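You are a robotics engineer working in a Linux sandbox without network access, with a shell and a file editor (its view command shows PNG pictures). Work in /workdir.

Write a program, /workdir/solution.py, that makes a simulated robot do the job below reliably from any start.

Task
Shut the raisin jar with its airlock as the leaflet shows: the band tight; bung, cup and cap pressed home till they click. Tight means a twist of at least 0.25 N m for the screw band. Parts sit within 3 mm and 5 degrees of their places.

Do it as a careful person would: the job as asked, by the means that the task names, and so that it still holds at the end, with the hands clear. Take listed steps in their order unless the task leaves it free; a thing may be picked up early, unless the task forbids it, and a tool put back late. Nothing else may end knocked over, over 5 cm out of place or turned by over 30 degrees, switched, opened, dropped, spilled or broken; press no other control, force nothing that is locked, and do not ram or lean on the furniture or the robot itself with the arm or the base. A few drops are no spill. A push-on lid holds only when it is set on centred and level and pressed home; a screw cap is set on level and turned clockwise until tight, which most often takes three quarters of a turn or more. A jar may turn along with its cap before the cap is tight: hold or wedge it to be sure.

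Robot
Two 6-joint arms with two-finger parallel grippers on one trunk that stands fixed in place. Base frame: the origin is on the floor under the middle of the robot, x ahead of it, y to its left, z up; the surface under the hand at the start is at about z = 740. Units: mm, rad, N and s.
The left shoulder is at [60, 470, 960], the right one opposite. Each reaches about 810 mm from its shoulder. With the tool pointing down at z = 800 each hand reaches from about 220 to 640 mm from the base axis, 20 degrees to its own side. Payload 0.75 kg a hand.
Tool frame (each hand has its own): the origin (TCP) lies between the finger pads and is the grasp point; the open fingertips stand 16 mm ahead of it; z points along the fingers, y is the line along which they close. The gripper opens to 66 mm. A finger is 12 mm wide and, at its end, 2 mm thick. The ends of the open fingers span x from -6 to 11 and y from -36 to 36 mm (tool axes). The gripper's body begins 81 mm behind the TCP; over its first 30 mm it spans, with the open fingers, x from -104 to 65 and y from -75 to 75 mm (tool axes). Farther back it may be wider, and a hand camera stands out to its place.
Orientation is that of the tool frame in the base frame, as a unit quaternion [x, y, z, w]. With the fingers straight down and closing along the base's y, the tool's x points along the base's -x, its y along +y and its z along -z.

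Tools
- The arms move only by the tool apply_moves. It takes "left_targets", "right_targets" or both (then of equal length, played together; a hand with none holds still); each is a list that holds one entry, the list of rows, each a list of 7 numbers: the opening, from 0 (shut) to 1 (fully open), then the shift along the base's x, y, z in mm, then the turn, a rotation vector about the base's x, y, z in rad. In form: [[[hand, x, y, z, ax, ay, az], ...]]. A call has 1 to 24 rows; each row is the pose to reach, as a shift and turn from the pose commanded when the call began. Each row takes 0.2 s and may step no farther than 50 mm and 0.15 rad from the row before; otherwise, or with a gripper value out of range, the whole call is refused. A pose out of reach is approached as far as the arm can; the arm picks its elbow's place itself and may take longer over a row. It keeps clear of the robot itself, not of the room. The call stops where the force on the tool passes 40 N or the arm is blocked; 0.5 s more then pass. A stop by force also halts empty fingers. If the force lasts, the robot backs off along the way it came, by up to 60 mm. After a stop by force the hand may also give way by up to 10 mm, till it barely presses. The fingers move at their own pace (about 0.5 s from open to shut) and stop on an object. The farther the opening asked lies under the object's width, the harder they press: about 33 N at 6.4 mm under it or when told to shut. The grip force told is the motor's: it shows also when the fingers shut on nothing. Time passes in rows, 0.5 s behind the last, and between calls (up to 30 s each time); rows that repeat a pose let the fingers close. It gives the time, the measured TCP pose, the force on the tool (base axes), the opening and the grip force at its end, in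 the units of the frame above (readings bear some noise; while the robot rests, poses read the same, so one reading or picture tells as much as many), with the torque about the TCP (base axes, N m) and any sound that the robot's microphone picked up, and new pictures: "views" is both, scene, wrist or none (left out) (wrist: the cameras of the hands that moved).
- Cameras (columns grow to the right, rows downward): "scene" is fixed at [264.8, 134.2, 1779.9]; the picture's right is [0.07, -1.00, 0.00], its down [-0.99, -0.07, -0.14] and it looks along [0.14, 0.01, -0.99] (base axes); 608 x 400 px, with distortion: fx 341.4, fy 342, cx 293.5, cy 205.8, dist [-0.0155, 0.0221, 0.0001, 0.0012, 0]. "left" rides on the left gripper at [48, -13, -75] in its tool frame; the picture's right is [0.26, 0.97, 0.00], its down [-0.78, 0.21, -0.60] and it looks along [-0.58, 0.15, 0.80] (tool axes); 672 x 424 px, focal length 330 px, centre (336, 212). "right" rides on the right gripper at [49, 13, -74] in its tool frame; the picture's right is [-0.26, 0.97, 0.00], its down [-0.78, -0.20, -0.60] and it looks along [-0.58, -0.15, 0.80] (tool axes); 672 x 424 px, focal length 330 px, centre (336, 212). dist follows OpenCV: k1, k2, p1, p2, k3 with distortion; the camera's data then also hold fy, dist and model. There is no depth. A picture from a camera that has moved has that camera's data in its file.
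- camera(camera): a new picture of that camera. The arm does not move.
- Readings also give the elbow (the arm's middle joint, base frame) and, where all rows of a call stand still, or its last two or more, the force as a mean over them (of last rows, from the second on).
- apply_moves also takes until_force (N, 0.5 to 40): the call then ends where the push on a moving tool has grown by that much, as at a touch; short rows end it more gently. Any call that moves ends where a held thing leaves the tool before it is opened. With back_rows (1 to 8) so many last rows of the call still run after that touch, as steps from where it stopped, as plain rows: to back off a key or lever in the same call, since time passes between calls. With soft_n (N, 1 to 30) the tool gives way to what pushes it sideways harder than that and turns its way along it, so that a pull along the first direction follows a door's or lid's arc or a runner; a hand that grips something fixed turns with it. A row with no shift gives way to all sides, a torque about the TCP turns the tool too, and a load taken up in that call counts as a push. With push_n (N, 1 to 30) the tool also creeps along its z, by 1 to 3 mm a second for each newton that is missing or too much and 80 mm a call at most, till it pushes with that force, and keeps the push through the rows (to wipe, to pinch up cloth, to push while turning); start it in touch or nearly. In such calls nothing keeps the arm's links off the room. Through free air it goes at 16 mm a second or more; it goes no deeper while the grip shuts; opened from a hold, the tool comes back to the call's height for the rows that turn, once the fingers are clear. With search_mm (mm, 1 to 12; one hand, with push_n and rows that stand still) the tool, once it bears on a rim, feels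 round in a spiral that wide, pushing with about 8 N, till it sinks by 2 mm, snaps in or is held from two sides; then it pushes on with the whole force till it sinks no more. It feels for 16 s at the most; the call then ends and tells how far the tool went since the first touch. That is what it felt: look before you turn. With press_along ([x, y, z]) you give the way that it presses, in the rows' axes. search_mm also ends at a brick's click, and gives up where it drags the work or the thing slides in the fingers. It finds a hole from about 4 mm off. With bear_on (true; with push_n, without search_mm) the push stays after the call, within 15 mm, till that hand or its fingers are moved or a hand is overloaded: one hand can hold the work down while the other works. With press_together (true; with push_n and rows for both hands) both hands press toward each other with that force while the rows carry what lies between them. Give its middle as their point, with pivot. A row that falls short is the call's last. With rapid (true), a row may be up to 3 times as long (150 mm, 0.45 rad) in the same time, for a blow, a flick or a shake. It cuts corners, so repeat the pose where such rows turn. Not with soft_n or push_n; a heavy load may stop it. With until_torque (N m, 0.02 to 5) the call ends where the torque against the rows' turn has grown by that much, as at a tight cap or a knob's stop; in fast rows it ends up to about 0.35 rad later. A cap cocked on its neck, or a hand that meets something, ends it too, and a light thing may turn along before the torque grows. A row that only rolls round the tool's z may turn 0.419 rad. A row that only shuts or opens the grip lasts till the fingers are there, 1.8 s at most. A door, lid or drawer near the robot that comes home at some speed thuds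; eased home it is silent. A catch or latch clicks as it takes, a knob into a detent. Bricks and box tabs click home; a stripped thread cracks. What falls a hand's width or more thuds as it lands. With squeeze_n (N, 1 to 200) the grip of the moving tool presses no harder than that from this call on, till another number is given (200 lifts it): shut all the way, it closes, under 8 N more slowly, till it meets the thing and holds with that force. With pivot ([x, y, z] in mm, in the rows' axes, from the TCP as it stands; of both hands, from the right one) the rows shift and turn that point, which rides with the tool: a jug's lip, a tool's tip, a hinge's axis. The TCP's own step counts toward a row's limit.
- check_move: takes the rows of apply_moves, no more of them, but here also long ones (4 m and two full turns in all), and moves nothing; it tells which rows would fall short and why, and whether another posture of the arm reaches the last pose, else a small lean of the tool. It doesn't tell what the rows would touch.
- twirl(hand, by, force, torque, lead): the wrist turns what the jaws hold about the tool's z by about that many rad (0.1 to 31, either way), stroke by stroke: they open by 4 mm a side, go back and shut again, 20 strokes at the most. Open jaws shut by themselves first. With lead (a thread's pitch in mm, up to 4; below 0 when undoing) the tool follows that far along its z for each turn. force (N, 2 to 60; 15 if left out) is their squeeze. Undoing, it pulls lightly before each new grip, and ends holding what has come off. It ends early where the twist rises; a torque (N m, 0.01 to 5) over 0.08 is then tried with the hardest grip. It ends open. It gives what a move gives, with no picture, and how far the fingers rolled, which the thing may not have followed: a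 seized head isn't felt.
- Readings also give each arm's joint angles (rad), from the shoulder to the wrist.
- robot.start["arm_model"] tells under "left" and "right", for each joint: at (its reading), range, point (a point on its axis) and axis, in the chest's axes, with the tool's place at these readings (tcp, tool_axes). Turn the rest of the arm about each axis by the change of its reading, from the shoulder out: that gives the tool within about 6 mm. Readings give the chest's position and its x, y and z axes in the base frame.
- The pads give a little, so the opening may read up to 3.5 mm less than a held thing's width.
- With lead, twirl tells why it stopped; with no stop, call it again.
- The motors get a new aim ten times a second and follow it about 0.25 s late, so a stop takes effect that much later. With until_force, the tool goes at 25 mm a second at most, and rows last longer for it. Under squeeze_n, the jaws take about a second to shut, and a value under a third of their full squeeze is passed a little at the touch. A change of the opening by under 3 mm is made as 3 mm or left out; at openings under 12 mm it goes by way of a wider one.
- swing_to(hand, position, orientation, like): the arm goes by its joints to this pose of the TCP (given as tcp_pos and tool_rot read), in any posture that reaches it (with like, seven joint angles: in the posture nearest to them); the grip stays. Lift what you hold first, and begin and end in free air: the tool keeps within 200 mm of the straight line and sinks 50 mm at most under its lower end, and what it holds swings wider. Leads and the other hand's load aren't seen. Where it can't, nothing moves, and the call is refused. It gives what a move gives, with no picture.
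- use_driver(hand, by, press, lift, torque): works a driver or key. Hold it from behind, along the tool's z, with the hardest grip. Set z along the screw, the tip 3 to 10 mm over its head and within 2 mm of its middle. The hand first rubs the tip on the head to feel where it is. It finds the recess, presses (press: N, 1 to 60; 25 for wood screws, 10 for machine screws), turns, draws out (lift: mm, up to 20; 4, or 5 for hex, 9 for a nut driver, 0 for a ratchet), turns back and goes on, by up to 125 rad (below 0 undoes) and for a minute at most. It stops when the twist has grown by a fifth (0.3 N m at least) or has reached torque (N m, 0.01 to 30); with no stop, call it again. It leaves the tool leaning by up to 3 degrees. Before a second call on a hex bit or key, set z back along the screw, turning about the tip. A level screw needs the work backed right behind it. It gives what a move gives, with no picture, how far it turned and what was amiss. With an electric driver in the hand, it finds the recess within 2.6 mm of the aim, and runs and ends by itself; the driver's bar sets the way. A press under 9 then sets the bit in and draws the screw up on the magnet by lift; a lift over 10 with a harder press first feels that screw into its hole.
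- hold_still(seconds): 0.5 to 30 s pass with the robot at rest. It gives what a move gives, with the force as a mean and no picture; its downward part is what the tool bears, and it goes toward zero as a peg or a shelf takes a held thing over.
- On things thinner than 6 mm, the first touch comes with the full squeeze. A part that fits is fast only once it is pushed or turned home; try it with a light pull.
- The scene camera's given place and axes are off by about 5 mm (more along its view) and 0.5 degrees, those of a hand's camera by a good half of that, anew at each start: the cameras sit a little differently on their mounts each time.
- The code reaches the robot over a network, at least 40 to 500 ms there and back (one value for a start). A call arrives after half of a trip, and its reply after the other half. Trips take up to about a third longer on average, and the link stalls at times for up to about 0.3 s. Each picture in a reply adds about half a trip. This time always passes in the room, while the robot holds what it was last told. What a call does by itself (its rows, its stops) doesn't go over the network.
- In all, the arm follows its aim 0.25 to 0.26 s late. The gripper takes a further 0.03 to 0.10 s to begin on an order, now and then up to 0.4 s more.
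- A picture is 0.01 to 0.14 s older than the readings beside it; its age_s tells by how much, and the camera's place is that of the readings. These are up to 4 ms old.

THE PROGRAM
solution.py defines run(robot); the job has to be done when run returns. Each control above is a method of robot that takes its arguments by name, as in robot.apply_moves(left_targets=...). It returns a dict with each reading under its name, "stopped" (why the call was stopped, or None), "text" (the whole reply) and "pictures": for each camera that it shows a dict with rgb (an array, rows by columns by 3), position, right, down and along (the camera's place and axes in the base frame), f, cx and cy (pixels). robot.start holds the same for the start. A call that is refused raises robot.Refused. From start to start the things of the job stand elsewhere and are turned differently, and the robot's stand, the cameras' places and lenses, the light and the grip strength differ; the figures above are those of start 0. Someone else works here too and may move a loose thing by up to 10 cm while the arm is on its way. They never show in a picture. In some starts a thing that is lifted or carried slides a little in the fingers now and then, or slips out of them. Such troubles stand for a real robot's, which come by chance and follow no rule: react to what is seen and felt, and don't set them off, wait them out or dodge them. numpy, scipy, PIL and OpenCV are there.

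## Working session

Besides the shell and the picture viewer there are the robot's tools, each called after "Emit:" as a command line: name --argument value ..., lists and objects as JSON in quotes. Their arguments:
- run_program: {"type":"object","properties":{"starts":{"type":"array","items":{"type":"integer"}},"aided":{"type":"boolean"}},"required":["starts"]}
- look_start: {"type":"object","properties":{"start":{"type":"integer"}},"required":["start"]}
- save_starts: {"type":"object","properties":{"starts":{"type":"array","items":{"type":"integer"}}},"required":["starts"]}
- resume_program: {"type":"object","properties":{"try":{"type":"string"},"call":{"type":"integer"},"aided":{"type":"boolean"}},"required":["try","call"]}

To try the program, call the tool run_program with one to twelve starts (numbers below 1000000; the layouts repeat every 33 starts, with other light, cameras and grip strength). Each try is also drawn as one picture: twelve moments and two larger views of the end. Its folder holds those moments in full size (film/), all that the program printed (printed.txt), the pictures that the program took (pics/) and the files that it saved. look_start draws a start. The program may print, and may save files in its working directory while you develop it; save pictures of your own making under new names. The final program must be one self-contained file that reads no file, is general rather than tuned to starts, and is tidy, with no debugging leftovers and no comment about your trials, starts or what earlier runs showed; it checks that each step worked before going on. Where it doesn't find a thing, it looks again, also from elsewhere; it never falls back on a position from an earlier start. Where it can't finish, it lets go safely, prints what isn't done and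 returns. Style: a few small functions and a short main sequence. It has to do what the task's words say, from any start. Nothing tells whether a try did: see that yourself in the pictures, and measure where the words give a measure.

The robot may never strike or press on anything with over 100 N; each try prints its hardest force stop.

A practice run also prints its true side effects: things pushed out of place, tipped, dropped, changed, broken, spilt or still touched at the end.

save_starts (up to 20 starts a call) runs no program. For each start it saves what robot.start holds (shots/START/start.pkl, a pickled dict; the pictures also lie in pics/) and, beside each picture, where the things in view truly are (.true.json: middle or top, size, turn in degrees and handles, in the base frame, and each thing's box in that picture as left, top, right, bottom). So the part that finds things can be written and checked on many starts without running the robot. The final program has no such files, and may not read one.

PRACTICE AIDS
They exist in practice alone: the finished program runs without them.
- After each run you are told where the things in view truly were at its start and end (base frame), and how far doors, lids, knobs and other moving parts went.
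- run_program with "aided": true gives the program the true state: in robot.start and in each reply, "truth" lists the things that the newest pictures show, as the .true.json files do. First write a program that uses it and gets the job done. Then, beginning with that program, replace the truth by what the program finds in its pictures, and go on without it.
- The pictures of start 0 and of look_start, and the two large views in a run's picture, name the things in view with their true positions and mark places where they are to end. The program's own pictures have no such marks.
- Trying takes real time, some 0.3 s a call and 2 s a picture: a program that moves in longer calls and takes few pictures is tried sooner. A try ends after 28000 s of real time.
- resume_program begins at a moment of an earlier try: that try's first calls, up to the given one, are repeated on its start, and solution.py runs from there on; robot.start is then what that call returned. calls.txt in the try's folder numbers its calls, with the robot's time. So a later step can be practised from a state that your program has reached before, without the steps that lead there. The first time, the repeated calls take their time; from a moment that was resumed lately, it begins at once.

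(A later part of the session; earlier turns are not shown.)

Emit:
run_program --starts '[41,42,45,64,43,49,50,51,52,53,54,55]' --aided true

```text
start 41: the program ran to its end; ended at 224 s after 135 calls; force stops 0; side effects: none; picture: runs/026_start41/film.png
truly, at the start (base frame, mm): raisin jar middle [625.0, 129.0, 799.0], turned -92.0 degrees; stoneware weight middle [606.0, 13.0, 752.0], turned 5.0 degrees; jar seal middle [395.0, 220.0, 745.0], turned 35.0 degrees; lid disc middle [513.0, 160.0, 750.0], turned -9.0 degrees; airlock bell middle [433.0, -180.0, 755.0], turned 61.0 degrees; screw band middle [511.0, -129.0, 750.0], turned -83.0 degrees; bored bung middle [412.0, -51.0, 749.0], turned -133.0 degrees; airlock cup middle [524.0, 22.0, 756.0], turned 97.0 degrees; vent cap middle [349.0, -138.0, 746.0], turned 78.0 degrees; airlock block middle [590.0, -120.0, 750.0], turned -90.0 degrees; dried starter pack middle [385.0, 325.0, 748.0], turned -4.0 degrees; salt pack middle [495.0, 325.0, 748.0], turned 5.0 degrees
truly, at the end (base frame, mm): raisin jar middle [341.0, 81.0, 799.0], turned -92.0 degrees; stoneware weight middle [644.0, -3.0, 752.0], turned 18.0 degrees; jar seal middle [395.0, 220.0, 745.0], turned 35.0 degrees; lid disc middle [473.0, 236.0, 750.0], turned 19.0 degrees; airlock bell middle [433.0, -180.0, 755.0], turned 61.0 degrees; screw band middle [511.0, -129.0, 750.0], turned -83.0 degrees; bored bung middle [412.0, -51.0, 749.0], turned -133.0 degrees; airlock cup middle [524.0, 22.0, 756.0], turned 97.0 degrees; vent cap middle [349.0, -138.0, 746.0], turned 78.0 degrees; brown mailer right front ear middle [370.0, 508.0, 741.0], turned to -0.0 degrees (shut 90.0, open 0.0); brown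 mailer front wall middle [369.0, 620.0, 741.0], turned to 0.0 degrees (shut 90.0, open 0.0); brown mailer middle [451.0, 620.0, 741.0], turned -90.0 degrees; brown mailer right outer wall middle [451.0, 496.0, 741.0], turned to -0.0 degrees (shut 90.0, open 0.0); brown mailer right wall top middle [451.0, 462.0, 741.0], turned to -0.0 degrees (shut 90.0, open 0.0); brown mailer left front ear middle [370.0, 733.0, 741.0], turned to -0.0 degrees (shut 90.0, open 0.0); brown mailer right inner wall middle [451.0, 429.0, 741.0], turned to -0.0 degrees (shut 90.0, open 0.0)
truly, parts that move: brown mailer right front ear turns from 90 (shut) to 0 (open) degrees: -0 at the start, -0 to -0 on the way, -0 at the end; brown mailer front wall turns from 90 (shut) to 0 (open) degrees: 0 at the start, 0 to 0 on the way, 0 at the end; brown mailer right outer wall turns from 90 (shut) to 0 (open) degrees: -0 at the start, -0 to -0 on the way, -0 at the end; brown mailer right wall top turns from 90 (shut) to 0 (open) degrees: -0 at the start, -0 to -0 on the way, -0 at the end; brown mailer left front ear turns from 90 (shut) to 0 (open) degrees: -0 at the start, -0 to -0 on the way, -0 at the end; brown mailer right inner wall turns from 90 (shut) to 0 (open) degrees: -0 at the start, -0 to -0 on the way, -0 at the end; brown mailer right back ear turns from 90 (shut) to 0 (open) degrees: 0 at the start, 0 to 0 on the way, 0 at the end; brown mailer back wall turns from 90 (shut) to 0 (open) degrees: -0 at the start, -0 to -0 on the way, -0 at the end
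the fingers missed the weight
the fingers missed the weight
the fingers missed the weight
the weight cannot be reached
the weight cannot be reached
the weight cannot be reached
the weight cannot be reached
the weight cannot be reached
Not done: weight, seal, disc, band, bung, cup, bell, cap

start 42: the program ran to its end; ended at 1134 s after 590 calls; force stops 0; side effects: none; picture: runs/026_start42/film.png
truly, at the start (base frame, mm): raisin jar middle [436.0, -159.0, 799.0], turned 73.0 degrees; stoneware weight middle [495.0, -33.0, 752.0], turned -13.0 degrees; jar seal middle [300.0, 8.0, 745.0], turned -87.0 degrees; lid disc middle [548.0, -103.0, 750.0], turned 2.0 degrees; airlock bell middle [375.0, -334.0, 755.0], turned 55.0 degrees; screw band middle [337.0, -167.0, 750.0], turned -175.0 degrees; bored bung middle [555.0, -242.0, 749.0], turned 54.0 degrees; airlock cup middle [487.0, 58.0, 756.0], turned -18.0 degrees; vent cap middle [237.0, -89.0, 746.0], turned 64.0 degrees; brown mailer left back ear middle [432.0, 582.0, 741.0], turned to 0.0 degrees (shut 90.0, open 0.0); brown mailer left outer wall middle [351.0, 594.0, 741.0], turned to -0.0 degrees (shut 90.0, open 0.0); brown mailer left wall top middle [351.0, 628.0, 741.0], turned to -0.0 degrees (shut 90.0, open 0.0); brown mailer left inner wall middle [351.0, 661.0, 741.0], turned to -0.0 degrees (shut 90.0, open 0.0); brown mailer left lid wing middle [513.0, 574.0, 741.0], turned to 0.0 degrees (shut 90.0, open 0.0); brown mailer back wall middle [433.0, 470.0, 741.0], turned to -0.0 degrees (shut 90.0, open 0.0); brown mailer left front ear middle [270.0, 582.0, 741.0], turned to -0.0 degrees (shut 90.0, open 0.0)
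truly, at the end (base frame, mm): raisin jar middle [412.0, -205.0, 799.0], turned 0.0 degrees; lid disc middle [413.0, -204.0, 866.0], turned -75.0 degrees; airlock bell middle [413.0, -203.0, 928.0], turned 176.0 degrees; screw band middle [412.0, -205.0, 857.0], turned -120.0 degrees; bored bung middle [413.0, -204.0, 876.0], turned 50.0 degrees; airlock cup middle [413.0, -204.0, 909.0], turned 127.0 degrees; vent cap middle [413.0, -204.0, 944.0], turned 79.0 degrees; brown mailer left front ear middle [270.0, 582.0, 741.0], turned to -0.0 degrees (shut 90.0, open 0.0); brown mailer left outer wall middle [351.0, 594.0, 741.0], turned to -0.0 degrees (shut 90.0, open 0.0); brown mailer left wall top middle [351.0, 628.0, 741.0], turned to -0.0 degrees (shut 90.0, open 0.0); brown mailer front wall middle [269.0, 470.0, 741.0], turned to 0.0 degrees (shut 90.0, open 0.0); brown mailer middle [351.0, 470.0, 741.0], turned -90.0 degrees; brown mailer left inner wall middle [351.0, 661.0, 741.0], turned to -0.0 degrees (shut 90.0, open 0.0); brown mailer left back ear middle [432.0, 582.0, 741.0], turned to 0.0 degrees (shut 90.0, open 0.0); brown mailer back wall middle [433.0, 470.0, 741.0], turned to -0.0 degrees (shut 90.0, open 0.0); mill deck middle [440.0, -693.0, 758.0], turned -90.0 degrees
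truly, parts that move: brown mailer left back ear turns from 90 (shut) to 0 (open) degrees: 0 at the start, 0 to 0 on the way, 0 at the end; brown mailer left outer wall turns from 90 (shut) to 0 (open) degrees: -0 at the start, -0 to -0 on the way, -0 at the end; brown mailer left wall top turns from 90 (shut) to 0 (open) degrees: -0 at the start, -0 to -0 on the way, -0 at the end; brown mailer left inner wall turns from 90 (shut) to 0 (open) degrees: -0 at the start, -0 to -0 on the way, -0 at the end; brown mailer left lid wing turns from 90 (shut) to 0 (open) degrees: 0 at the start, 0 to 0 on the way, 0 at the end; brown mailer back wall turns from 90 (shut) to 0 (open) degrees: -0 at the start, -0 to -0 on the way, -0 at the end; brown mailer left front ear turns from 90 (shut) to 0 (open) degrees: -0 at the start, -0 to -0 on the way, -0 at the end; brown mailer front wall turns from 90 (shut) to 0 (open) degrees: 0 at the start, 0 to 0 on the way, 0 at the end
the band is not where it seemed to be
it found no way there; nothing moved

start 45: the program ran to its end; ended at 1047 s after 526 calls; force stops 0; side effects: none; picture: runs/026_start45/film.png
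truly, at the start (base frame, mm): raisin jar middle [424.0, -1.0, 799.0], turned 37.0 degrees; stoneware weight middle [320.0, 12.0, 752.0], turned 163.0 degrees; jar seal middle [310.0, -72.0, 745.0], turned 122.0 degrees; lid disc middle [272.0, 111.0, 750.0], turned 76.0 degrees; airlock bell middle [587.0, -122.0, 755.0], turned 51.0 degrees; screw band middle [403.0, -275.0, 750.0], turned -150.0 degrees; bored bung middle [523.0, -100.0, 749.0], turned -137.0 degrees; airlock cup middle [270.0, -173.0, 756.0], turned -101.0 degrees; vent cap middle [404.0, -182.0, 746.0], turned -173.0 degrees; airlock block middle [490.0, -220.0, 750.0], turned -90.0 degrees; dried starter pack middle [285.0, 225.0, 748.0], turned -4.0 degrees; salt pack middle [395.0, 225.0, 748.0], turned 5.0 degrees; malt tin middle [495.0, 230.0, 748.0], turned -90.0 degrees; brown mailer right inner wall middle [351.0, 329.0, 741.0], turned to -0.0 degrees (shut 90.0, open 0.0); brown mailer right wall top middle [351.0, 362.0, 741.0], turned to -0.0 degrees (shut 90.0, open 0.0); brown mailer right outer wall middle [351.0, 396.0, 741.0], turned to -0.0 degrees (shut 90.0, open 0.0)
truly, at the end (base frame, mm): raisin jar middle [410.0, -90.0, 799.0], turned 4.0 degrees; lid disc middle [410.0, -89.0, 866.0], turned 11.0 degrees; screw band middle [410.0, -90.0, 857.0], turned -42.0 degrees; bored bung middle [410.0, -89.0, 876.0], turned 155.0 degrees; airlock cup middle [410.0, -89.0, 909.0], turned -152.0 degrees; vent cap middle [410.0, -89.0, 944.0], turned 126.0 degrees; brown mailer front wall middle [269.0, 520.0, 741.0], turned to 0.0 degrees (shut 90.0, open 0.0); brown mailer middle [351.0, 520.0, 741.0], turned -90.0 degrees; brown mailer left front ear middle [270.0,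 632.0, 741.0], turned to -0.0 degrees (shut 90.0, open 0.0); brown mailer left outer wall middle [351.0, 644.0, 741.0], turned to -0.0 degrees (shut 90.0, open 0.0); brown mailer left wall top middle [351.0, 678.0, 741.0], turned to -0.0 degrees (shut 90.0, open 0.0); mill deck middle [440.0, -643.0, 758.0], turned -90.0 degrees; brown mailer back wall middle [433.0, 520.0, 741.0], turned to -0.0 degrees (shut 90.0, open 0.0); brown mailer left back ear middle [432.0, 632.0, 741.0], turned to 0.0 degrees (shut 90.0, open 0.0); brown mailer right front ear middle [270.0, 408.0, 741.0], turned to -0.0 degrees (shut 90.0, open 0.0); brown mailer left inner wall middle [351.0, 711.0, 741.0], turned to -0.0 degrees (shut 90.0, open 0.0)
truly, parts that move: brown mailer right inner wall turns from 90 (shut) to 0 (open) degrees: -0 at the start, -0 to -0 on the way, -0 at the end; brown mailer right wall top turns from 90 (shut) to 0 (open) degrees: -0 at the start, -0 to -0 on the way, -0 at the end; brown mailer right outer wall turns from 90 (shut) to 0 (open) degrees: -0 at the start, -0 to -0 on the way, -0 at the end; brown mailer front wall turns from 90 (shut) to 0 (open) degrees: 0 at the start, 0 to 0 on the way, 0 at the end; brown mailer left front ear turns from 90 (shut) to 0 (open) degrees: -0 at the start, -0 to -0 on the way, -0 at the end; brown mailer left outer wall turns from 90 (shut) to 0 (open) degrees: -0 at the start, -0 to -0 on the way, -0 at the end; brown mailer left wall top turns from 90 (shut) to 0 (open) degrees: -0 at the start, -0 to -0 on the way, -0 at the end; brown mailer back wall turns from 90 (shut) to 0 (open) degrees: -0 at the start, -0 to -0 on the way, -0 at the end

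start 64: the program ran to its end; ended at 1206 s after 677 calls; force stops 0; side effects: none; picture: runs/026_start64/film.png
truly, at the start (base frame, mm): raisin jar middle [601.0, 272.0, 799.0], turned 153.0 degrees; stoneware weight middle [542.0, 47.0, 752.0], turned 125.0 degrees; jar seal middle [665.0, 144.0, 745.0], turned -81.0 degrees; lid disc middle [435.0, 190.0, 750.0], turned -55.0 degrees; airlock bell middle [489.0, -121.0, 755.0], turned -60.0 degrees; screw band middle [426.0, -82.0, 750.0], turned -90.0 degrees; bored bung middle [540.0, 126.0, 749.0], turned -136.0 degrees; airlock cup middle [673.0, -64.0, 756.0], turned 135.0 degrees; vent cap middle [430.0, 26.0, 746.0], turned 111.0 degrees; airlock block middle [590.0, -70.0, 750.0], turned -90.0 degrees; dried starter pack middle [385.0, 375.0, 748.0], turned -4.0 degrees
truly, at the end (base frame, mm): raisin jar middle [489.0, 299.0, 799.0], turned 104.0 degrees; stoneware weight middle [490.0, 299.0, 844.0], turned 104.0 degrees; lid disc middle [489.0, 299.0, 866.0], turned -79.0 degrees; airlock bell middle [489.0, -121.0, 755.0], turned -60.0 degrees; screw band middle [489.0, 299.0, 857.0], turned 79.0 degrees; bored bung middle [489.0, 299.0, 876.0], turned -141.0 degrees; airlock cup middle [678.0, -61.0, 756.0], turned 42.0 degrees; vent cap middle [430.0, 26.0, 746.0], turned 111.0 degrees; brown mailer right inner wall middle [451.0, 479.0, 741.0], turned to -0.0 degrees (shut 90.0, open 0.0); dried starter pack middle [385.0, 375.0, 748.0], turned -4.0 degrees; mill deck middle [540.0, -492.0, 758.0], turned -90.0 degrees; salt pack middle [495.0, 375.0, 748.0], turned 5.0 degrees; brown mailer right lid wing middle [613.0, 566.0, 741.0], turned to 0.0 degrees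 (shut 90.0, open 0.0)
truly, parts that move: brown mailer right front ear turns from 90 (shut) to 0 (open) degrees: -0 at the start, -0 to -0 on the way, -0 at the end; brown mailer front wall turns from 90 (shut) to 0 (open) degrees: 0 at the start, 0 to 0 on the way, 0 at the end; brown mailer right outer wall turns from 90 (shut) to 0 (open) degrees: -0 at the start, -0 to -0 on the way, -0 at the end; brown mailer right wall top turns from 90 (shut) to 0 (open) degrees: -0 at the start, -0 to -0 on the way, -0 at the end; brown mailer right inner wall turns from 90 (shut) to 0 (open) degrees: -0 at the start, -0 to -0 on the way, -0 at the end; brown mailer right back ear turns from 90 (shut) to 0 (open) degrees: 0 at the start, 0 to 0 on the way, 0 at the end; brown mailer right lid wing turns from 90 (shut) to 0 (open) degrees: 0 at the start, 0 to 0 on the way, 0 at the end; brown mailer back wall turns from 90 (shut) to 0 (open) degrees: -0 at the start, -0 to -0 on the way, -0 at the end
the fingers met something by the seal
the seal does not lie level
the fingers met something by the cup
the fingers met something by the cup
the fingers met something by the cup
the fingers met something by the cup
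the fingers met something by the cup
the fingers met something by the cup
the fingers met something by the cup
the fingers met something by the cup
Not done: cup, bell, cap

start 43: the program ran to its end; ended at 1140 s after 626 calls; force stops 0; side effects: none; picture: runs/026_start43/film.png
truly, at the start (base frame, mm): raisin jar middle [395.0, -172.0, 799.0], turned 60.0 degrees; stoneware weight middle [288.0, -137.0, 752.0], turned -28.0 degrees; jar seal middle [479.0, -4.0, 745.0], turned 12.0 degrees; lid disc middle [297.0, 12.0, 750.0], turned 105.0 degrees; airlock bell middle [529.0, 111.0, 755.0], turned 22.0 degrees; screw band middle [344.0, -292.0, 750.0], turned -49.0 degrees; bored bung middle [423.0, -75.0, 749.0], turned 83.0 degrees; airlock cup middle [461.0, -295.0, 756.0], turned -77.0 degrees; vent cap middle [623.0, -83.0, 746.0], turned 78.0 degrees; dried starter pack middle [335.0, 175.0, 748.0], turned -4.0 degrees; salt pack middle [445.0, 175.0, 748.0], turned 5.0 degrees; brown mailer right inner wall middle [401.0, 279.0, 741.0], turned to -0.0 degrees (shut 90.0, open 0.0); malt tin middle [545.0, 180.0, 748.0], turned -90.0 degrees; brown mailer right wall top middle [401.0, 312.0, 741.0], turned to -0.0 degrees (shut 90.0, open 0.0); brown mailer right outer wall middle [401.0, 346.0, 741.0], turned to -0.0 degrees (shut 90.0, open 0.0); brown mailer right front ear middle [320.0, 358.0, 741.0], turned to -0.0 degrees (shut 90.0, open 0.0)
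truly, at the end (base frame, mm): raisin jar middle [397.0, -195.0, 799.0], turned -13.0 degrees; lid disc middle [397.0, -196.0, 866.0], turned 27.0 degrees; airlock bell middle [529.0, 111.0, 755.0], turned 22.0 degrees; screw band middle [397.0, -195.0, 857.0], turned 104.0 degrees; bored bung middle [397.0, -196.0, 876.0], turned 99.0 degrees; airlock cup middle [465.0, -268.0, 756.0], turned 172.0 degrees; vent cap middle [623.0, -83.0, 746.0], turned 78.0 degrees; brown mailer left front ear middle [320.0, 582.0, 741.0], turned to -0.0 degrees (shut 90.0, open 0.0); brown mailer left outer wall middle [401.0, 594.0, 741.0], turned to -0.0 degrees (shut 90.0, open 0.0); brown mailer left wall top middle [401.0, 628.0, 741.0], turned to -0.0 degrees (shut 90.0, open 0.0); brown mailer middle [401.0, 470.0, 741.0], turned -90.0 degrees; brown mailer left inner wall middle [401.0, 661.0, 741.0], turned to -0.0 degrees (shut 90.0, open 0.0); brown mailer left back ear middle [482.0, 582.0, 741.0], turned to 0.0 degrees (shut 90.0, open 0.0); brown mailer back wall middle [483.0, 470.0, 741.0], turned to -0.0 degrees (shut 90.0, open 0.0); mill deck middle [490.0, -693.0, 758.0], turned -90.0 degrees; brown mailer left lid wing middle [563.0, 574.0, 741.0], turned to 0.0 degrees (shut 90.0, open 0.0)
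truly, parts that move: brown mailer right inner wall turns from 90 (shut) to 0 (open) degrees: -0 at the start, -0 to -0 on the way, -0 at the end; brown mailer right wall top turns from 90 (shut) to 0 (open) degrees: -0 at the start, -0 to -0 on the way, -0 at the end; brown mailer right outer wall turns from 90 (shut) to 0 (open) degrees: -0 at the start, -0 to -0 on the way, -0 at the end; brown mailer right front ear turns from 90 (shut) to 0 (open) degrees: -0 at the start, -0 to -0 on the way, -0 at the end; brown mailer front wall turns from 90 (shut) to 0 (open) degrees: 0 at the start, 0 to 0 on the way, 0 at the end; brown mailer left outer wall turns from 90 (shut) to 0 (open) degrees: -0 at the start, -0 to -0 on the way, -0 at the end; brown mailer left back ear turns from 90 (shut) to 0 (open) degrees: 0 at the start, 0 to 0 on the way, 0 at the end; brown mailer back wall turns from 90 (shut) to 0 (open) degrees: -0 at the start, -0 to -0 on the way, -0 at the end
the jar is not where it was
it found no way there; nothing moved
it found no way there; nothing moved
the jar is not where it was
it found no way there; nothing moved
it found no way there; nothing moved
it found no way there; nothing moved
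the jar is not where it was
Not done: cup, bell, cap

start 49: the program ran to its end; ended at 1135 s after 726 calls; force stops 0; side effects: none; picture: runs/026_start49/film.png
truly, at the start (base frame, mm): raisin jar middle [505.0, -5.0, 799.0], turned -139.0 degrees; stoneware weight middle [336.0, 86.0, 752.0], turned -34.0 degrees; jar seal middle [244.0, 112.0, 745.0], turned 26.0 degrees; lid disc middle [378.0, 249.0, 750.0], turned 80.0 degrees; airlock bell middle [518.0, -192.0, 755.0], turned -120.0 degrees; screw band middle [389.0, -58.0, 750.0], turned 27.0 degrees; bored bung middle [314.0, -205.0, 749.0], turned 103.0 degrees; airlock cup middle [415.0, 159.0, 756.0], turned 2.0 degrees; vent cap middle [254.0, -7.0, 746.0], turned 118.0 degrees; airlock block middle [490.0, -120.0, 750.0], turned -90.0 degrees; salt pack middle [395.0, 325.0, 748.0], turned 5.0 degrees; dried starter pack middle [285.0, 325.0, 748.0], turned -4.0 degrees; malt tin middle [495.0, 330.0, 748.0], turned -90.0 degrees; leaflet middle [713.0, 43.0, 873.0], turned -92.0 degrees
truly, at the end (base frame, mm): raisin jar middle [341.0, 60.0, 799.0], turned 171.0 degrees; lid disc middle [342.0, 60.0, 866.0], turned -2.0 degrees; screw band middle [341.0, 60.0, 857.0], turned 152.0 degrees; bored bung middle [342.0, 60.0, 877.0], turned -114.0 degrees; airlock cup middle [342.0, 60.0, 910.0], turned 179.0 degrees; vent cap middle [342.0, 60.0, 945.0], turned 117.0 degrees; brown mailer right front ear middle [270.0, 508.0, 741.0], turned to -0.0 degrees (shut 90.0, open 0.0); brown mailer front wall middle [269.0, 620.0, 741.0], turned to 0.0 degrees (shut 90.0, open 0.0); brown mailer right outer wall middle [351.0, 496.0, 741.0], turned to -0.0 degrees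 (shut 90.0, open 0.0); brown mailer middle [351.0, 620.0, 741.0], turned -90.0 degrees; brown mailer right wall top middle [351.0, 462.0, 741.0], turned to -0.0 degrees (shut 90.0, open 0.0); mill deck middle [440.0, -542.0, 758.0], turned -90.0 degrees; brown mailer right inner wall middle [351.0, 429.0, 741.0], turned to -0.0 degrees (shut 90.0, open 0.0); brown mailer right back ear middle [431.0, 508.0, 741.0], turned to 0.0 degrees (shut 90.0, open 0.0); brown mailer back wall middle [433.0, 620.0, 741.0], turned to -0.0 degrees (shut 90.0, open 0.0); brown mailer left front ear middle [270.0, 733.0, 741.0], turned to -0.0 degrees (shut 90.0, open 0.0)
truly, parts that move: brown mailer right front ear turns from 90 (shut) to 0 (open) degrees: -0 at the start, -0 to -0 on the way, -0 at the end; brown mailer front wall turns from 90 (shut) to 0 (open) degrees: 0 at the start, 0 to 0 on the way, 0 at the end; brown mailer right outer wall turns from 90 (shut) to 0 (open) degrees: -0 at the start, -0 to -0 on the way, -0 at the end; brown mailer right wall top turns from 90 (shut) to 0 (open) degrees: -0 at the start, -0 to -0 on the way, -0 at the end; brown mailer right inner wall turns from 90 (shut) to 0 (open) degrees: -0 at the start, -0 to -0 on the way, -0 at the end; brown mailer right back ear turns from 90 (shut) to 0 (open) degrees: 0 at the start, 0 to 0 on the way, 0 at the end; brown mailer back wall turns from 90 (shut) to 0 (open) degrees: -0 at the start, -0 to -0 on the way, -0 at the end; brown mailer right lid wing turns from 90 (shut) to 0 (open) degrees: 0 at the start, 0 to 0 on the way, 0 at the end
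the fingers met something by the cap

start 50: the program ran to its end; ended at 1030 s after 662 calls; force stops 0; side effects: none; picture: runs/026_start50/film.png
truly, at the start (base frame, mm): raisin jar middle [510.0, 123.0, 799.0], turned -22.0 degrees; stoneware weight middle [522.0, -131.0, 752.0], turned -39.0 degrees; jar seal middle [344.0, -152.0, 745.0], turned 86.0 degrees; lid disc middle [450.0, -32.0, 750.0], turned 133.0 degrees; airlock bell middle [457.0, -147.0, 755.0], turned -6.0 degrees; screw band middle [363.0, -72.0, 750.0], turned 91.0 degrees; bored bung middle [356.0, 14.0, 749.0], turned 21.0 degrees; airlock cup middle [338.0, -212.0, 756.0], turned -14.0 degrees; vent cap middle [368.0, 116.0, 746.0], turned 116.0 degrees; salt pack middle [395.0, 225.0, 748.0], turned 5.0 degrees; dried starter pack middle [285.0, 225.0, 748.0], turned -4.0 degrees; malt tin middle [495.0, 230.0, 748.0], turned -90.0 degrees; brown mailer right inner wall middle [351.0, 329.0, 741.0], turned to -0.0 degrees (shut 90.0, open 0.0); brown mailer right wall top middle [351.0, 362.0, 741.0], turned to -0.0 degrees (shut 90.0, open 0.0); airlock block middle [490.0, -220.0, 750.0], turned -90.0 degrees; brown mailer right outer wall middle [351.0, 396.0, 741.0], turned to -0.0 degrees (shut 90.0, open 0.0)
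truly, at the end (base frame, mm): raisin jar middle [427.0, 170.0, 799.0], turned -89.0 degrees; lid disc middle [427.0, 169.0, 866.0], turned 77.0 degrees; screw band middle [427.0, 170.0, 857.0], turned -152.0 degrees; bored bung middle [427.0, 169.0, 876.0], turned 31.0 degrees; airlock cup middle [427.0, 169.0, 909.0], turned -124.0 degrees; vent cap middle [427.0, 169.0, 944.0], turned 28.0 degrees; brown mailer front wall middle [269.0, 520.0, 741.0], turned to 0.0 degrees (shut 90.0, open 0.0); brown mailer middle [351.0, 520.0, 741.0], turned -90.0 degrees; brown mailer left front ear middle [270.0, 632.0, 741.0], turned to -0.0 degrees (shut 90.0, open 0.0); brown mailer left outer wall middle [351.0, 644.0, 741.0], turned to -0.0 degrees (shut 90.0, open 0.0); mill deck middle [440.0, -643.0, 758.0], turned -90.0 degrees; brown mailer left wall top middle [351.0, 678.0, 741.0], turned to -0.0 degrees (shut 90.0, open 0.0); brown mailer back wall middle [433.0, 520.0, 741.0], turned to -0.0 degrees (shut 90.0, open 0.0); brown mailer left back ear middle [432.0, 632.0, 741.0], turned to 0.0 degrees (shut 90.0, open 0.0); brown mailer right front ear middle [270.0, 408.0, 741.0], turned to -0.0 degrees (shut 90.0, open 0.0); brown mailer left inner wall middle [351.0, 711.0, 741.0], turned to -0.0 degrees (shut 90.0, open 0.0)
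truly, parts that move: brown mailer right inner wall turns from 90 (shut) to 0 (open) degrees: -0 at the start, -0 to -0 on the way, -0 at the end; brown mailer right wall top turns from 90 (shut) to 0 (open) degrees: -0 at the start, -0 to -0 on the way, -0 at the end; brown mailer right outer wall turns from 90 (shut) to 0 (open) degrees: -0 at the start, -0 to -0 on the way, -0 at the end; brown mailer front wall turns from 90 (shut) to 0 (open) degrees: 0 at the start, 0 to 0 on the way, 0 at the end; brown mailer left front ear turns from 90 (shut) to 0 (open) degrees: -0 at the start, -0 to -0 on the way, -0 at the end; brown mailer left outer wall turns from 90 (shut) to 0 (open) degrees: -0 at the start, -0 to -0 on the way, -0 at the end; brown mailer left wall top turns from 90 (shut) to 0 (open) degrees: -0 at the start, -0 to -0 on the way, -0 at the end; brown mailer back wall turns from 90 (shut) to 0 (open) degrees: -0 at the start, -0 to -0 on the way, -0 at the end
the weight is not where it seemed to be

start 51: the program ran to its end; ended at 963 s after 603 calls; force stops 0; side effects: none; picture: runs/026_start51/film.png
truly, at the start (base frame, mm): raisin jar middle [463.0, 98.0, 799.0], turned -129.0 degrees; stoneware weight middle [338.0, 90.0, 752.0], turned 166.0 degrees; jar seal middle [313.0, 6.0, 745.0], turned -75.0 degrees; lid disc middle [575.0, 12.0, 750.0], turned 136.0 degrees; airlock bell middle [335.0, -95.0, 755.0], turned -41.0 degrees; screw band middle [431.0, -60.0, 750.0], turned -28.0 degrees; bored bung middle [287.0, -84.0, 749.0], turned 176.0 degrees; airlock cup middle [560.0, -179.0, 756.0], turned -5.0 degrees; vent cap middle [341.0, 181.0, 746.0], turned -55.0 degrees; dried starter pack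 middle [335.0, 325.0, 748.0], turned -4.0 degrees; salt pack middle [445.0, 325.0, 748.0], turned 5.0 degrees; malt tin middle [545.0, 330.0, 748.0], turned -90.0 degrees; brown mailer right inner wall middle [401.0, 429.0, 741.0], turned to -0.0 degrees (shut 90.0, open 0.0); brown mailer right wall top middle [401.0, 462.0, 741.0], turned to -0.0 degrees (shut 90.0, open 0.0); brown mailer right outer wall middle [401.0, 496.0, 741.0], turned to -0.0 degrees (shut 90.0, open 0.0); brown mailer right front ear middle [320.0, 508.0, 741.0], turned to -0.0 degrees (shut 90.0, open 0.0)
truly, at the end (base frame, mm): raisin jar middle [449.0, 104.0, 799.0], turned 170.0 degrees; lid disc middle [448.0, 104.0, 866.0], turned 28.0 degrees; screw band middle [449.0, 104.0, 857.0], turned 80.0 degrees; bored bung middle [448.0, 104.0, 876.0], turned -168.0 degrees; airlock cup middle [448.0, 104.0, 909.0], turned -135.0 degrees; vent cap middle [448.0, 104.0, 944.0], turned -8.0 degrees; brown mailer right front ear middle [320.0, 508.0, 741.0], turned to -0.0 degrees (shut 90.0, open 0.0); brown mailer front wall middle [319.0, 620.0, 741.0], turned to 0.0 degrees (shut 90.0, open 0.0); brown mailer middle [401.0, 620.0, 741.0], turned -90.0 degrees; brown mailer right outer wall middle [401.0, 496.0, 741.0], turned to -0.0 degrees (shut 90.0, open 0.0); brown mailer right wall top middle [401.0, 462.0, 741.0], turned to -0.0 degrees (shut 90.0, open 0.0); brown mailer right inner wall middle [401.0, 429.0, 741.0], turned to -0.0 degrees (shut 90.0, open 0.0); mill deck middle [490.0, -543.0, 758.0], turned -90.0 degrees; brown mailer left front ear middle [320.0, 732.0, 741.0], turned to -0.0 degrees (shut 90.0, open 0.0); brown mailer right back ear middle [482.0, 508.0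, 741.0], turned to 0.0 degrees (shut 90.0, open 0.0); brown mailer back wall middle [483.0, 620.0, 741.0], turned to -0.0 degrees (shut 90.0, open 0.0)
truly, parts that move: brown mailer right inner wall turns from 90 (shut) to 0 (open) degrees: -0 at the start, -0 to -0 on the way, -0 at the end; brown mailer right wall top turns from 90 (shut) to 0 (open) degrees: -0 at the start, -0 to -0 on the way, -0 at the end; brown mailer right outer wall turns from 90 (shut) to 0 (open) degrees: -0 at the start, -0 to -0 on the way, -0 at the end; brown mailer right front ear turns from 90 (shut) to 0 (open) degrees: -0 at the start, -0 to -0 on the way, -0 at the end; brown mailer front wall turns from 90 (shut) to 0 (open) degrees: 0 at the start, 0 to 0 on the way, 0 at the end; brown mailer right back ear turns from 90 (shut) to 0 (open) degrees: 0 at the start, 0 to 0 on the way, 0 at the end; brown mailer left front ear turns from 90 (shut) to 0 (open) degrees: -0 at the start, -0 to -0 on the way, -0 at the end; brown mailer back wall turns from 90 (shut) to 0 (open) degrees: -0 at the start, -0 to -0 on the way, -0 at the end

start 52: the program ran to its end; ended at 1608 s after 862 calls; force stops 0; side effects: none; picture: runs/026_start52/film.png
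truly, at the start (base frame, mm): raisin jar middle [430.0, -87.0, 799.0], turned -82.0 degrees; stoneware weight middle [444.0, -250.0, 752.0], turned 70.0 degrees; jar seal middle [396.0, 42.0, 745.0], turned 47.0 degrees; lid disc middle [542.0, 64.0, 750.0], turned -42.0 degrees; airlock bell middle [522.0, -1.0, 755.0], turned 94.0 degrees; screw band middle [543.0, -259.0, 750.0], turned -107.0 degrees; bored bung middle [508.0, -167.0, 749.0], turned 73.0 degrees; airlock cup middle [700.0, -145.0, 756.0], turned 23.0 degrees; vent cap middle [580.0, -65.0, 746.0], turned 51.0 degrees; dried starter pack middle [435.0, 175.0, 748.0], turned -4.0 degrees; salt pack middle [545.0, 175.0, 748.0], turned 5.0 degrees; brown mailer right inner wall middle [501.0, 279.0, 741.0], turned to -0.0 degrees (shut 90.0, open 0.0); brown mailer right front ear middle [420.0, 358.0, 741.0], turned to -0.0 degrees (shut 90.0, open 0.0); brown mailer right wall top middle [501.0, 312.0, 741.0], turned to -0.0 degrees (shut 90.0, open 0.0); brown mailer right outer wall middle [501.0, 346.0, 741.0], turned to -0.0 degrees (shut 90.0, open 0.0); malt tin middle [645.0, 180.0, 748.0], turned -90.0 degrees
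truly, at the end (base frame, mm): raisin jar middle [408.0, -86.0, 799.0], turned 173.0 degrees; lid disc middle [409.0, -85.0, 866.0], turned -149.0 degrees; screw band middle [408.0, -86.0, 857.0], turned -27.0 degrees; vent cap middle [409.0, -86.0, 945.0], turned 37.0 degrees; brown mailer left front ear middle [420.0, 583.0, 741.0], turned to -0.0 degrees (shut 90.0, open 0.0); brown mailer front wall middle [419.0, 470.0, 741.0], turned to 0.0 degrees (shut 90.0, open 0.0); brown mailer left outer wall middle [501.0, 594.0, 741.0], turned to -0.0 degrees (shut 90.0, open 0.0); brown mailer left wall top middle [501.0, 628.0, 741.0], turned to -0.0 degrees (shut 90.0, open 0.0); brown mailer middle [501.0, 470.0, 741.0], turned -90.0 degrees; brown mailer left inner wall middle [501.0, 661.0, 741.0], turned to -0.0 degrees (shut 90.0, open 0.0); brown mailer right front ear middle [420.0, 358.0, 741.0], turned to -0.0 degrees (shut 90.0, open 0.0); brown mailer left back ear middle [581.0, 583.0, 741.0], turned to 0.0 degrees (shut 90.0, open 0.0); brown mailer right outer wall middle [501.0, 346.0, 741.0], turned to -0.0 degrees (shut 90.0, open 0.0); brown mailer back wall middle [583.0, 470.0, 741.0], turned to -0.0 degrees (shut 90.0, open 0.0); mill deck middle [590.0, -692.0, 758.0], turned -90.0 degrees; brown mailer right wall top middle [501.0, 312.0, 741.0], turned to -0.0 degrees (shut 90.0, open 0.0)
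truly, parts that move: brown mailer right inner wall turns from 90 (shut) to 0 (open) degrees: -0 at the start, -0 to -0 on the way, -0 at the end; brown mailer right front ear turns from 90 (shut) to 0 (open) degrees: -0 at the start, -0 to -0 on the way, -0 at the end; brown mailer right wall top turns from 90 (shut) to 0 (open) degrees: -0 at the start, -0 to -0 on the way, -0 at the end; brown mailer right outer wall turns from 90 (shut) to 0 (open) degrees: -0 at the start, -0 to -0 on the way, -0 at the end; brown mailer left front ear turns from 90 (shut) to 0 (open) degrees: -0 at the start, -0 to -0 on the way, -0 at the end; brown mailer front wall turns from 90 (shut) to 0 (open) degrees: 0 at the start, 0 to 0 on the way, 0 at the end; brown mailer left outer wall turns from 90 (shut) to 0 (open) degrees: -0 at the start, -0 to -0 on the way, -0 at the end; brown mailer left wall top turns from 90 (shut) to 0 (open) degrees: -0 at the start, -0 to -0 on the way, -0 at the end
the band is not where it seemed to be
the cap is not to be seen on the jar
the cap is not to be seen on the jar
the fingers missed the cap
the fingers missed the cap
the fingers missed the cap
the fingers missed the cap
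the fingers missed the cap
the fingers missed the cap
Not done: cap

start 53: the program ran to its end; ended at 1340 s after 781 calls; force stops 0; side effects: none; picture: runs/026_start53/film.png
truly, at the start (base frame, mm): raisin jar middle [372.0, 38.0, 799.0], turned -40.0 degrees; stoneware weight middle [345.0, 147.0, 752.0], turned 76.0 degrees; jar seal middle [362.0, -104.0, 745.0], turned 19.0 degrees; lid disc middle [524.0, 90.0, 750.0], turned -152.0 degrees; airlock bell middle [371.0, -189.0, 755.0], turned 156.0 degrees; screw band middle [461.0, -174.0, 750.0], turned -84.0 degrees; bored bung middle [461.0, 212.0, 749.0], turned 3.0 degrees; airlock cup middle [488.0, -73.0, 756.0], turned -1.0 degrees; vent cap middle [304.0, -179.0, 746.0], turned 16.0 degrees; dried starter pack middle [335.0, 275.0, 748.0], turned -4.0 degrees; salt pack middle [445.0, 275.0, 748.0], turned 5.0 degrees; malt tin middle [545.0, 280.0, 748.0], turned -90.0 degrees; brown mailer right inner wall middle [401.0, 379.0, 741.0], turned to -0.0 degrees (shut 90.0, open 0.0); brown mailer right wall top middle [401.0, 412.0, 741.0], turned to -0.0 degrees (shut 90.0, open 0.0); brown mailer right outer wall middle [401.0, 446.0, 741.0], turned to -0.0 degrees (shut 90.0, open 0.0); brown mailer right front ear middle [320.0, 458.0, 741.0], turned to -0.0 degrees (shut 90.0, open 0.0)
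truly, at the end (base frame, mm): raisin jar middle [356.0, 46.0, 799.0], turned -106.0 degrees; lid disc middle [355.0, 46.0, 866.0], turned 131.0 degrees; screw band middle [356.0, 46.0, 857.0], turned 50.0 degrees; bored bung middle [355.0, 46.0, 876.0], turned 4.0 degrees; airlock cup middle [355.0, 46.0, 909.0], turned -117.0 degrees; vent cap middle [355.0, 46.0, 944.0], turned 150.0 degrees; brown mailer front wall middle [319.0, 570.0, 741.0], turned to 0.0 degrees (shut 90.0, open 0.0); brown mailer middle [401.0, 570.0, 741.0], turned -90.0 degrees; brown mailer right front ear middle [320.0, 458.0, 741.0], turned to -0.0 degrees (shut 90.0, open 0.0); brown mailer right outer wall middle [401.0, 446.0, 741.0], turned to -0.0 degrees (shut 90.0, open 0.0); mill deck middle [490.0, -592.0, 758.0], turned -90.0 degrees; brown mailer right wall top middle [401.0, 412.0, 741.0], turned to -0.0 degrees (shut 90.0, open 0.0); brown mailer back wall middle [483.0, 570.0, 741.0], turned to -0.0 degrees (shut 90.0, open 0.0); brown mailer right inner wall middle [401.0, 379.0, 741.0], turned to -0.0 degrees (shut 90.0, open 0.0); brown mailer right back ear middle [481.0, 458.0, 741.0], turned to 0.0 degrees (shut 90.0, open 0.0); brown mailer left back ear middle [481.0, 683.0, 741.0], turned to 0.0 degrees (shut 90.0, open 0.0)
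truly, parts that move: brown mailer right inner wall turns from 90 (shut) to 0 (open) degrees: -0 at the start, -0 to -0 on the way, -0 at the end; brown mailer right wall top turns from 90 (shut) to 0 (open) degrees: -0 at the start, -0 to -0 on the way, -0 at the end; brown mailer right outer wall turns from 90 (shut) to 0 (open) degrees: -0 at the start, -0 to -0 on the way, -0 at the end; brown mailer right front ear turns from 90 (shut) to 0 (open) degrees: -0 at the start, -0 to -0 on the way, -0 at the end; brown mailer front wall turns from 90 (shut) to 0 (open) degrees: 0 at the start, 0 to 0 on the way, 0 at the end; brown mailer back wall turns from 90 (shut) to 0 (open) degrees: -0 at the start, -0 to -0 on the way, -0 at the end; brown mailer left front ear turns from 90 (shut) to 0 (open) degrees: -0 at the start, -0 to -0 on the way, -0 at the end; brown mailer left outer wall turns from 90 (shut) to 0 (open) degrees: -0 at the start, -0 to -0 on the way, -0 at the end
the band is not where it seemed to be
it found no way there; nothing moved
it found no way there; nothing moved
it found no way there; nothing moved
it found no way there; nothing moved
it found no way there; nothing moved
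it found no way there; nothing moved

start 54: the program ran to its end; ended at 1017 s after 626 calls; force stops 0; side effects: none; picture: runs/026_start54/film.png
truly, at the start (base frame, mm): raisin jar middle [494.0, -156.0, 799.0], turned -48.0 degrees; stoneware weight middle [396.0, -215.0, 752.0], turned -106.0 degrees; jar seal middle [249.0, -111.0, 745.0], turned 75.0 degrees; lid disc middle [530.0, 79.0, 750.0], turned -115.0 degrees; airlock bell middle [445.0, -42.0, 755.0], turned 88.0 degrees; screw band middle [334.0, -74.0, 750.0], turned -95.0 degrees; bored bung middle [324.0, -4.0, 749.0], turned -89.0 degrees; airlock cup middle [327.0, -260.0, 756.0], turned -109.0 degrees; vent cap middle [254.0, -205.0, 746.0], turned -64.0 degrees; salt pack middle [395.0, 175.0, 748.0], turned 5.0 degrees; dried starter pack middle [285.0, 175.0, 748.0], turned -4.0 degrees; malt tin middle [495.0, 180.0, 748.0], turned -90.0 degrees; airlock block middle [490.0, -270.0, 750.0], turned -90.0 degrees; brown mailer right inner wall middle [351.0, 279.0, 741.0], turned to -0.0 degrees (shut 90.0, open 0.0); brown mailer right wall top middle [351.0, 312.0, 741.0], turned to -0.0 degrees (shut 90.0, open 0.0); brown mailer right outer wall middle [351.0, 346.0, 741.0], turned to -0.0 degrees (shut 90.0, open 0.0)
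truly, at the end (base frame, mm): raisin jar middle [487.0, -170.0, 799.0], turned -130.0 degrees; lid disc middle [487.0, -170.0, 866.0], turned 122.0 degrees; screw band middle [487.0, -170.0, 857.0], turned -33.0 degrees; bored bung middle [487.0, -170.0, 876.0], turned -116.0 degrees; airlock cup middle [487.0, -170.0, 909.0], turned -159.0 degrees; vent cap middle [487.0, -170.0, 944.0], turned -78.0 degrees; brown mailer left front ear middle [270.0, 582.0, 741.0], turned to -0.0 degrees (shut 90.0, open 0.0); brown mailer left outer wall middle [351.0, 594.0, 741.0], turned to -0.0 degrees (shut 90.0, open 0.0); brown mailer left wall top middle [351.0, 628.0, 741.0], turned to -0.0 degrees (shut 90.0, open 0.0); brown mailer front wall middle [269.0, 470.0, 741.0], turned to 0.0 degrees (shut 90.0, open 0.0); brown mailer middle [351.0, 470.0, 741.0], turned -90.0 degrees; brown mailer left inner wall middle [351.0, 661.0, 741.0], turned to -0.0 degrees (shut 90.0, open 0.0); brown mailer left back ear middle [432.0, 582.0, 741.0], turned to 0.0 degrees (shut 90.0, open 0.0); brown mailer back wall middle [433.0, 470.0, 741.0], turned to -0.0 degrees (shut 90.0, open 0.0); mill deck middle [440.0, -693.0, 758.0], turned -90.0 degrees; brown mailer right front ear middle [270.0, 358.0, 741.0], turned to -0.0 degrees (shut 90.0, open 0.0)
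truly, parts that move: brown mailer right inner wall turns from 90 (shut) to 0 (open) degrees: -0 at the start, -0 to -0 on the way, -0 at the end; brown mailer right wall top turns from 90 (shut) to 0 (open) degrees: -0 at the start, -0 to -0 on the way, -0 at the end; brown mailer right outer wall turns from 90 (shut) to 0 (open) degrees: -0 at the start, -0 to -0 on the way, -0 at the end; brown mailer front wall turns from 90 (shut) to 0 (open) degrees: 0 at the start, 0 to 0 on the way, 0 at the end; brown mailer left back ear turns from 90 (shut) to 0 (open) degrees: 0 at the start, 0 to 0 on the way, 0 at the end; brown mailer back wall turns from 90 (shut) to 0 (open) degrees: -0 at the start, -0 to -0 on the way, -0 at the end; brown mailer right front ear turns from 90 (shut) to 0 (open) degrees: -0 at the start, -0 to -0 on the way, -0 at the end; brown mailer left lid wing turns from 90 (shut) to 0 (open) degrees: 0 at the start, 0 to 0 on the way, 0 at the end
the disc cannot be reached

start 55: the program ran to its end; ended at 697 s after 385 calls; force stops 0; side effects: none; picture: runs/026_start55/film.png
truly, at the start (base frame, mm): raisin jar middle [558.0, -95.0, 799.0], turned -110.0 degrees; stoneware weight middle [590.0, 103.0, 752.0], turned -163.0 degrees; jar seal middle [402.0, -102.0, 745.0], turned -6.0 degrees; lid disc middle [500.0, -252.0, 750.0], turned 67.0 degrees; airlock bell middle [395.0, 77.0, 755.0], turned 94.0 degrees; screw band middle [350.0, -248.0, 750.0], turned 151.0 degrees; bored bung middle [571.0, 23.0, 749.0], turned 132.0 degrees; airlock cup middle [381.0, 23.0, 756.0], turned -161.0 degrees; vent cap middle [593.0, -334.0, 746.0], turned 86.0 degrees; dried starter pack middle [385.0, 175.0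, 748.0], turned -4.0 degrees; salt pack middle [495.0, 175.0, 748.0], turned 5.0 degrees; airlock block middle [590.0, -270.0, 750.0], turned -90.0 degrees; brown mailer right inner wall middle [451.0, 279.0, 741.0], turned to -0.0 degrees (shut 90.0, open 0.0); brown mailer right wall top middle [451.0, 312.0, 741.0], turned to -0.0 degrees (shut 90.0, open 0.0); brown mailer right front ear middle [370.0, 358.0, 741.0], turned to -0.0 degrees (shut 90.0, open 0.0); brown mailer right outer wall middle [451.0, 346.0, 741.0], turned to -0.0 degrees (shut 90.0, open 0.0)
truly, at the end (base frame, mm): raisin jar middle [337.0, -99.0, 799.0], turned -110.0 degrees; stoneware weight middle [336.0, -100.0, 844.0], turned 163.0 degrees; lid disc middle [337.0, -98.0, 866.0], turned 97.0 degrees; airlock bell middle [395.0, 77.0, 755.0], turned 94.0 degrees; screw band middle [337.0, -99.0, 863.0], turned 165.0 degrees; bored bung middle [571.0, 23.0, 749.0], turned 132.0 degrees; airlock cup middle [381.0, 23.0, 756.0], turned -161.0 degrees; vent cap middle [593.0, -334.0, 746.0], turned 86.0 degrees; brown mailer left front ear middle [370.0, 582.0, 741.0], turned to -0.0 degrees (shut 90.0, open 0.0); brown mailer front wall middle [369.0, 470.0, 741.0], turned to 0.0 degrees (shut 90.0, open 0.0); brown mailer left outer wall middle [451.0, 594.0, 741.0], turned to -0.0 degrees (shut 90.0, open 0.0); brown mailer left wall top middle [451.0, 628.0, 741.0], turned to -0.0 degrees (shut 90.0, open 0.0); brown mailer middle [451.0, 470.0, 741.0], turned -90.0 degrees; brown mailer left inner wall middle [451.0, 661.0, 741.0], turned to -0.0 degrees (shut 90.0, open 0.0); brown mailer right front ear middle [370.0, 358.0, 741.0], turned to -0.0 degrees (shut 90.0, open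 0.0); brown mailer left back ear middle [532.0, 582.0, 741.0], turned to 0.0 degrees (shut 90.0, open 0.0)
truly, parts that move: brown mailer right inner wall turns from 90 (shut) to 0 (open) degrees: -0 at the start, -0 to -0 on the way, -0 at the end; brown mailer right wall top turns from 90 (shut) to 0 (open) degrees: -0 at the start, -0 to -0 on the way, -0 at the end; brown mailer right front ear turns from 90 (shut) to 0 (open) degrees: -0 at the start, -0 to -0 on the way, -0 at the end; brown mailer right outer wall turns from 90 (shut) to 0 (open) degrees: -0 at the start, -0 to -0 on the way, -0 at the end; brown mailer left front ear turns from 90 (shut) to 0 (open) degrees: -0 at the start, -0 to -0 on the way, -0 at the end; brown mailer front wall turns from 90 (shut) to 0 (open) degrees: 0 at the start, 0 to 0 on the way, 0 at the end; brown mailer left outer wall turns from 90 (shut) to 0 (open) degrees: -0 at the start, -0 to -0 on the way, -0 at the end; brown mailer left wall top turns from 90 (shut) to 0 (open) degrees: -0 at the start, -0 to -0 on the way, -0 at the end
the weight is not where it seemed to be
the band is not to be seen on the jar
the band is not to be seen on the jar
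the jar cannot be brought into reach
the jar cannot be brought into reach
the jar is not where it seemed to be
the jar is not where it seemed to be
the jar is not where it seemed to be
the jar is not where it seemed to be
Not done: band, bung, cup, bell, cap
```

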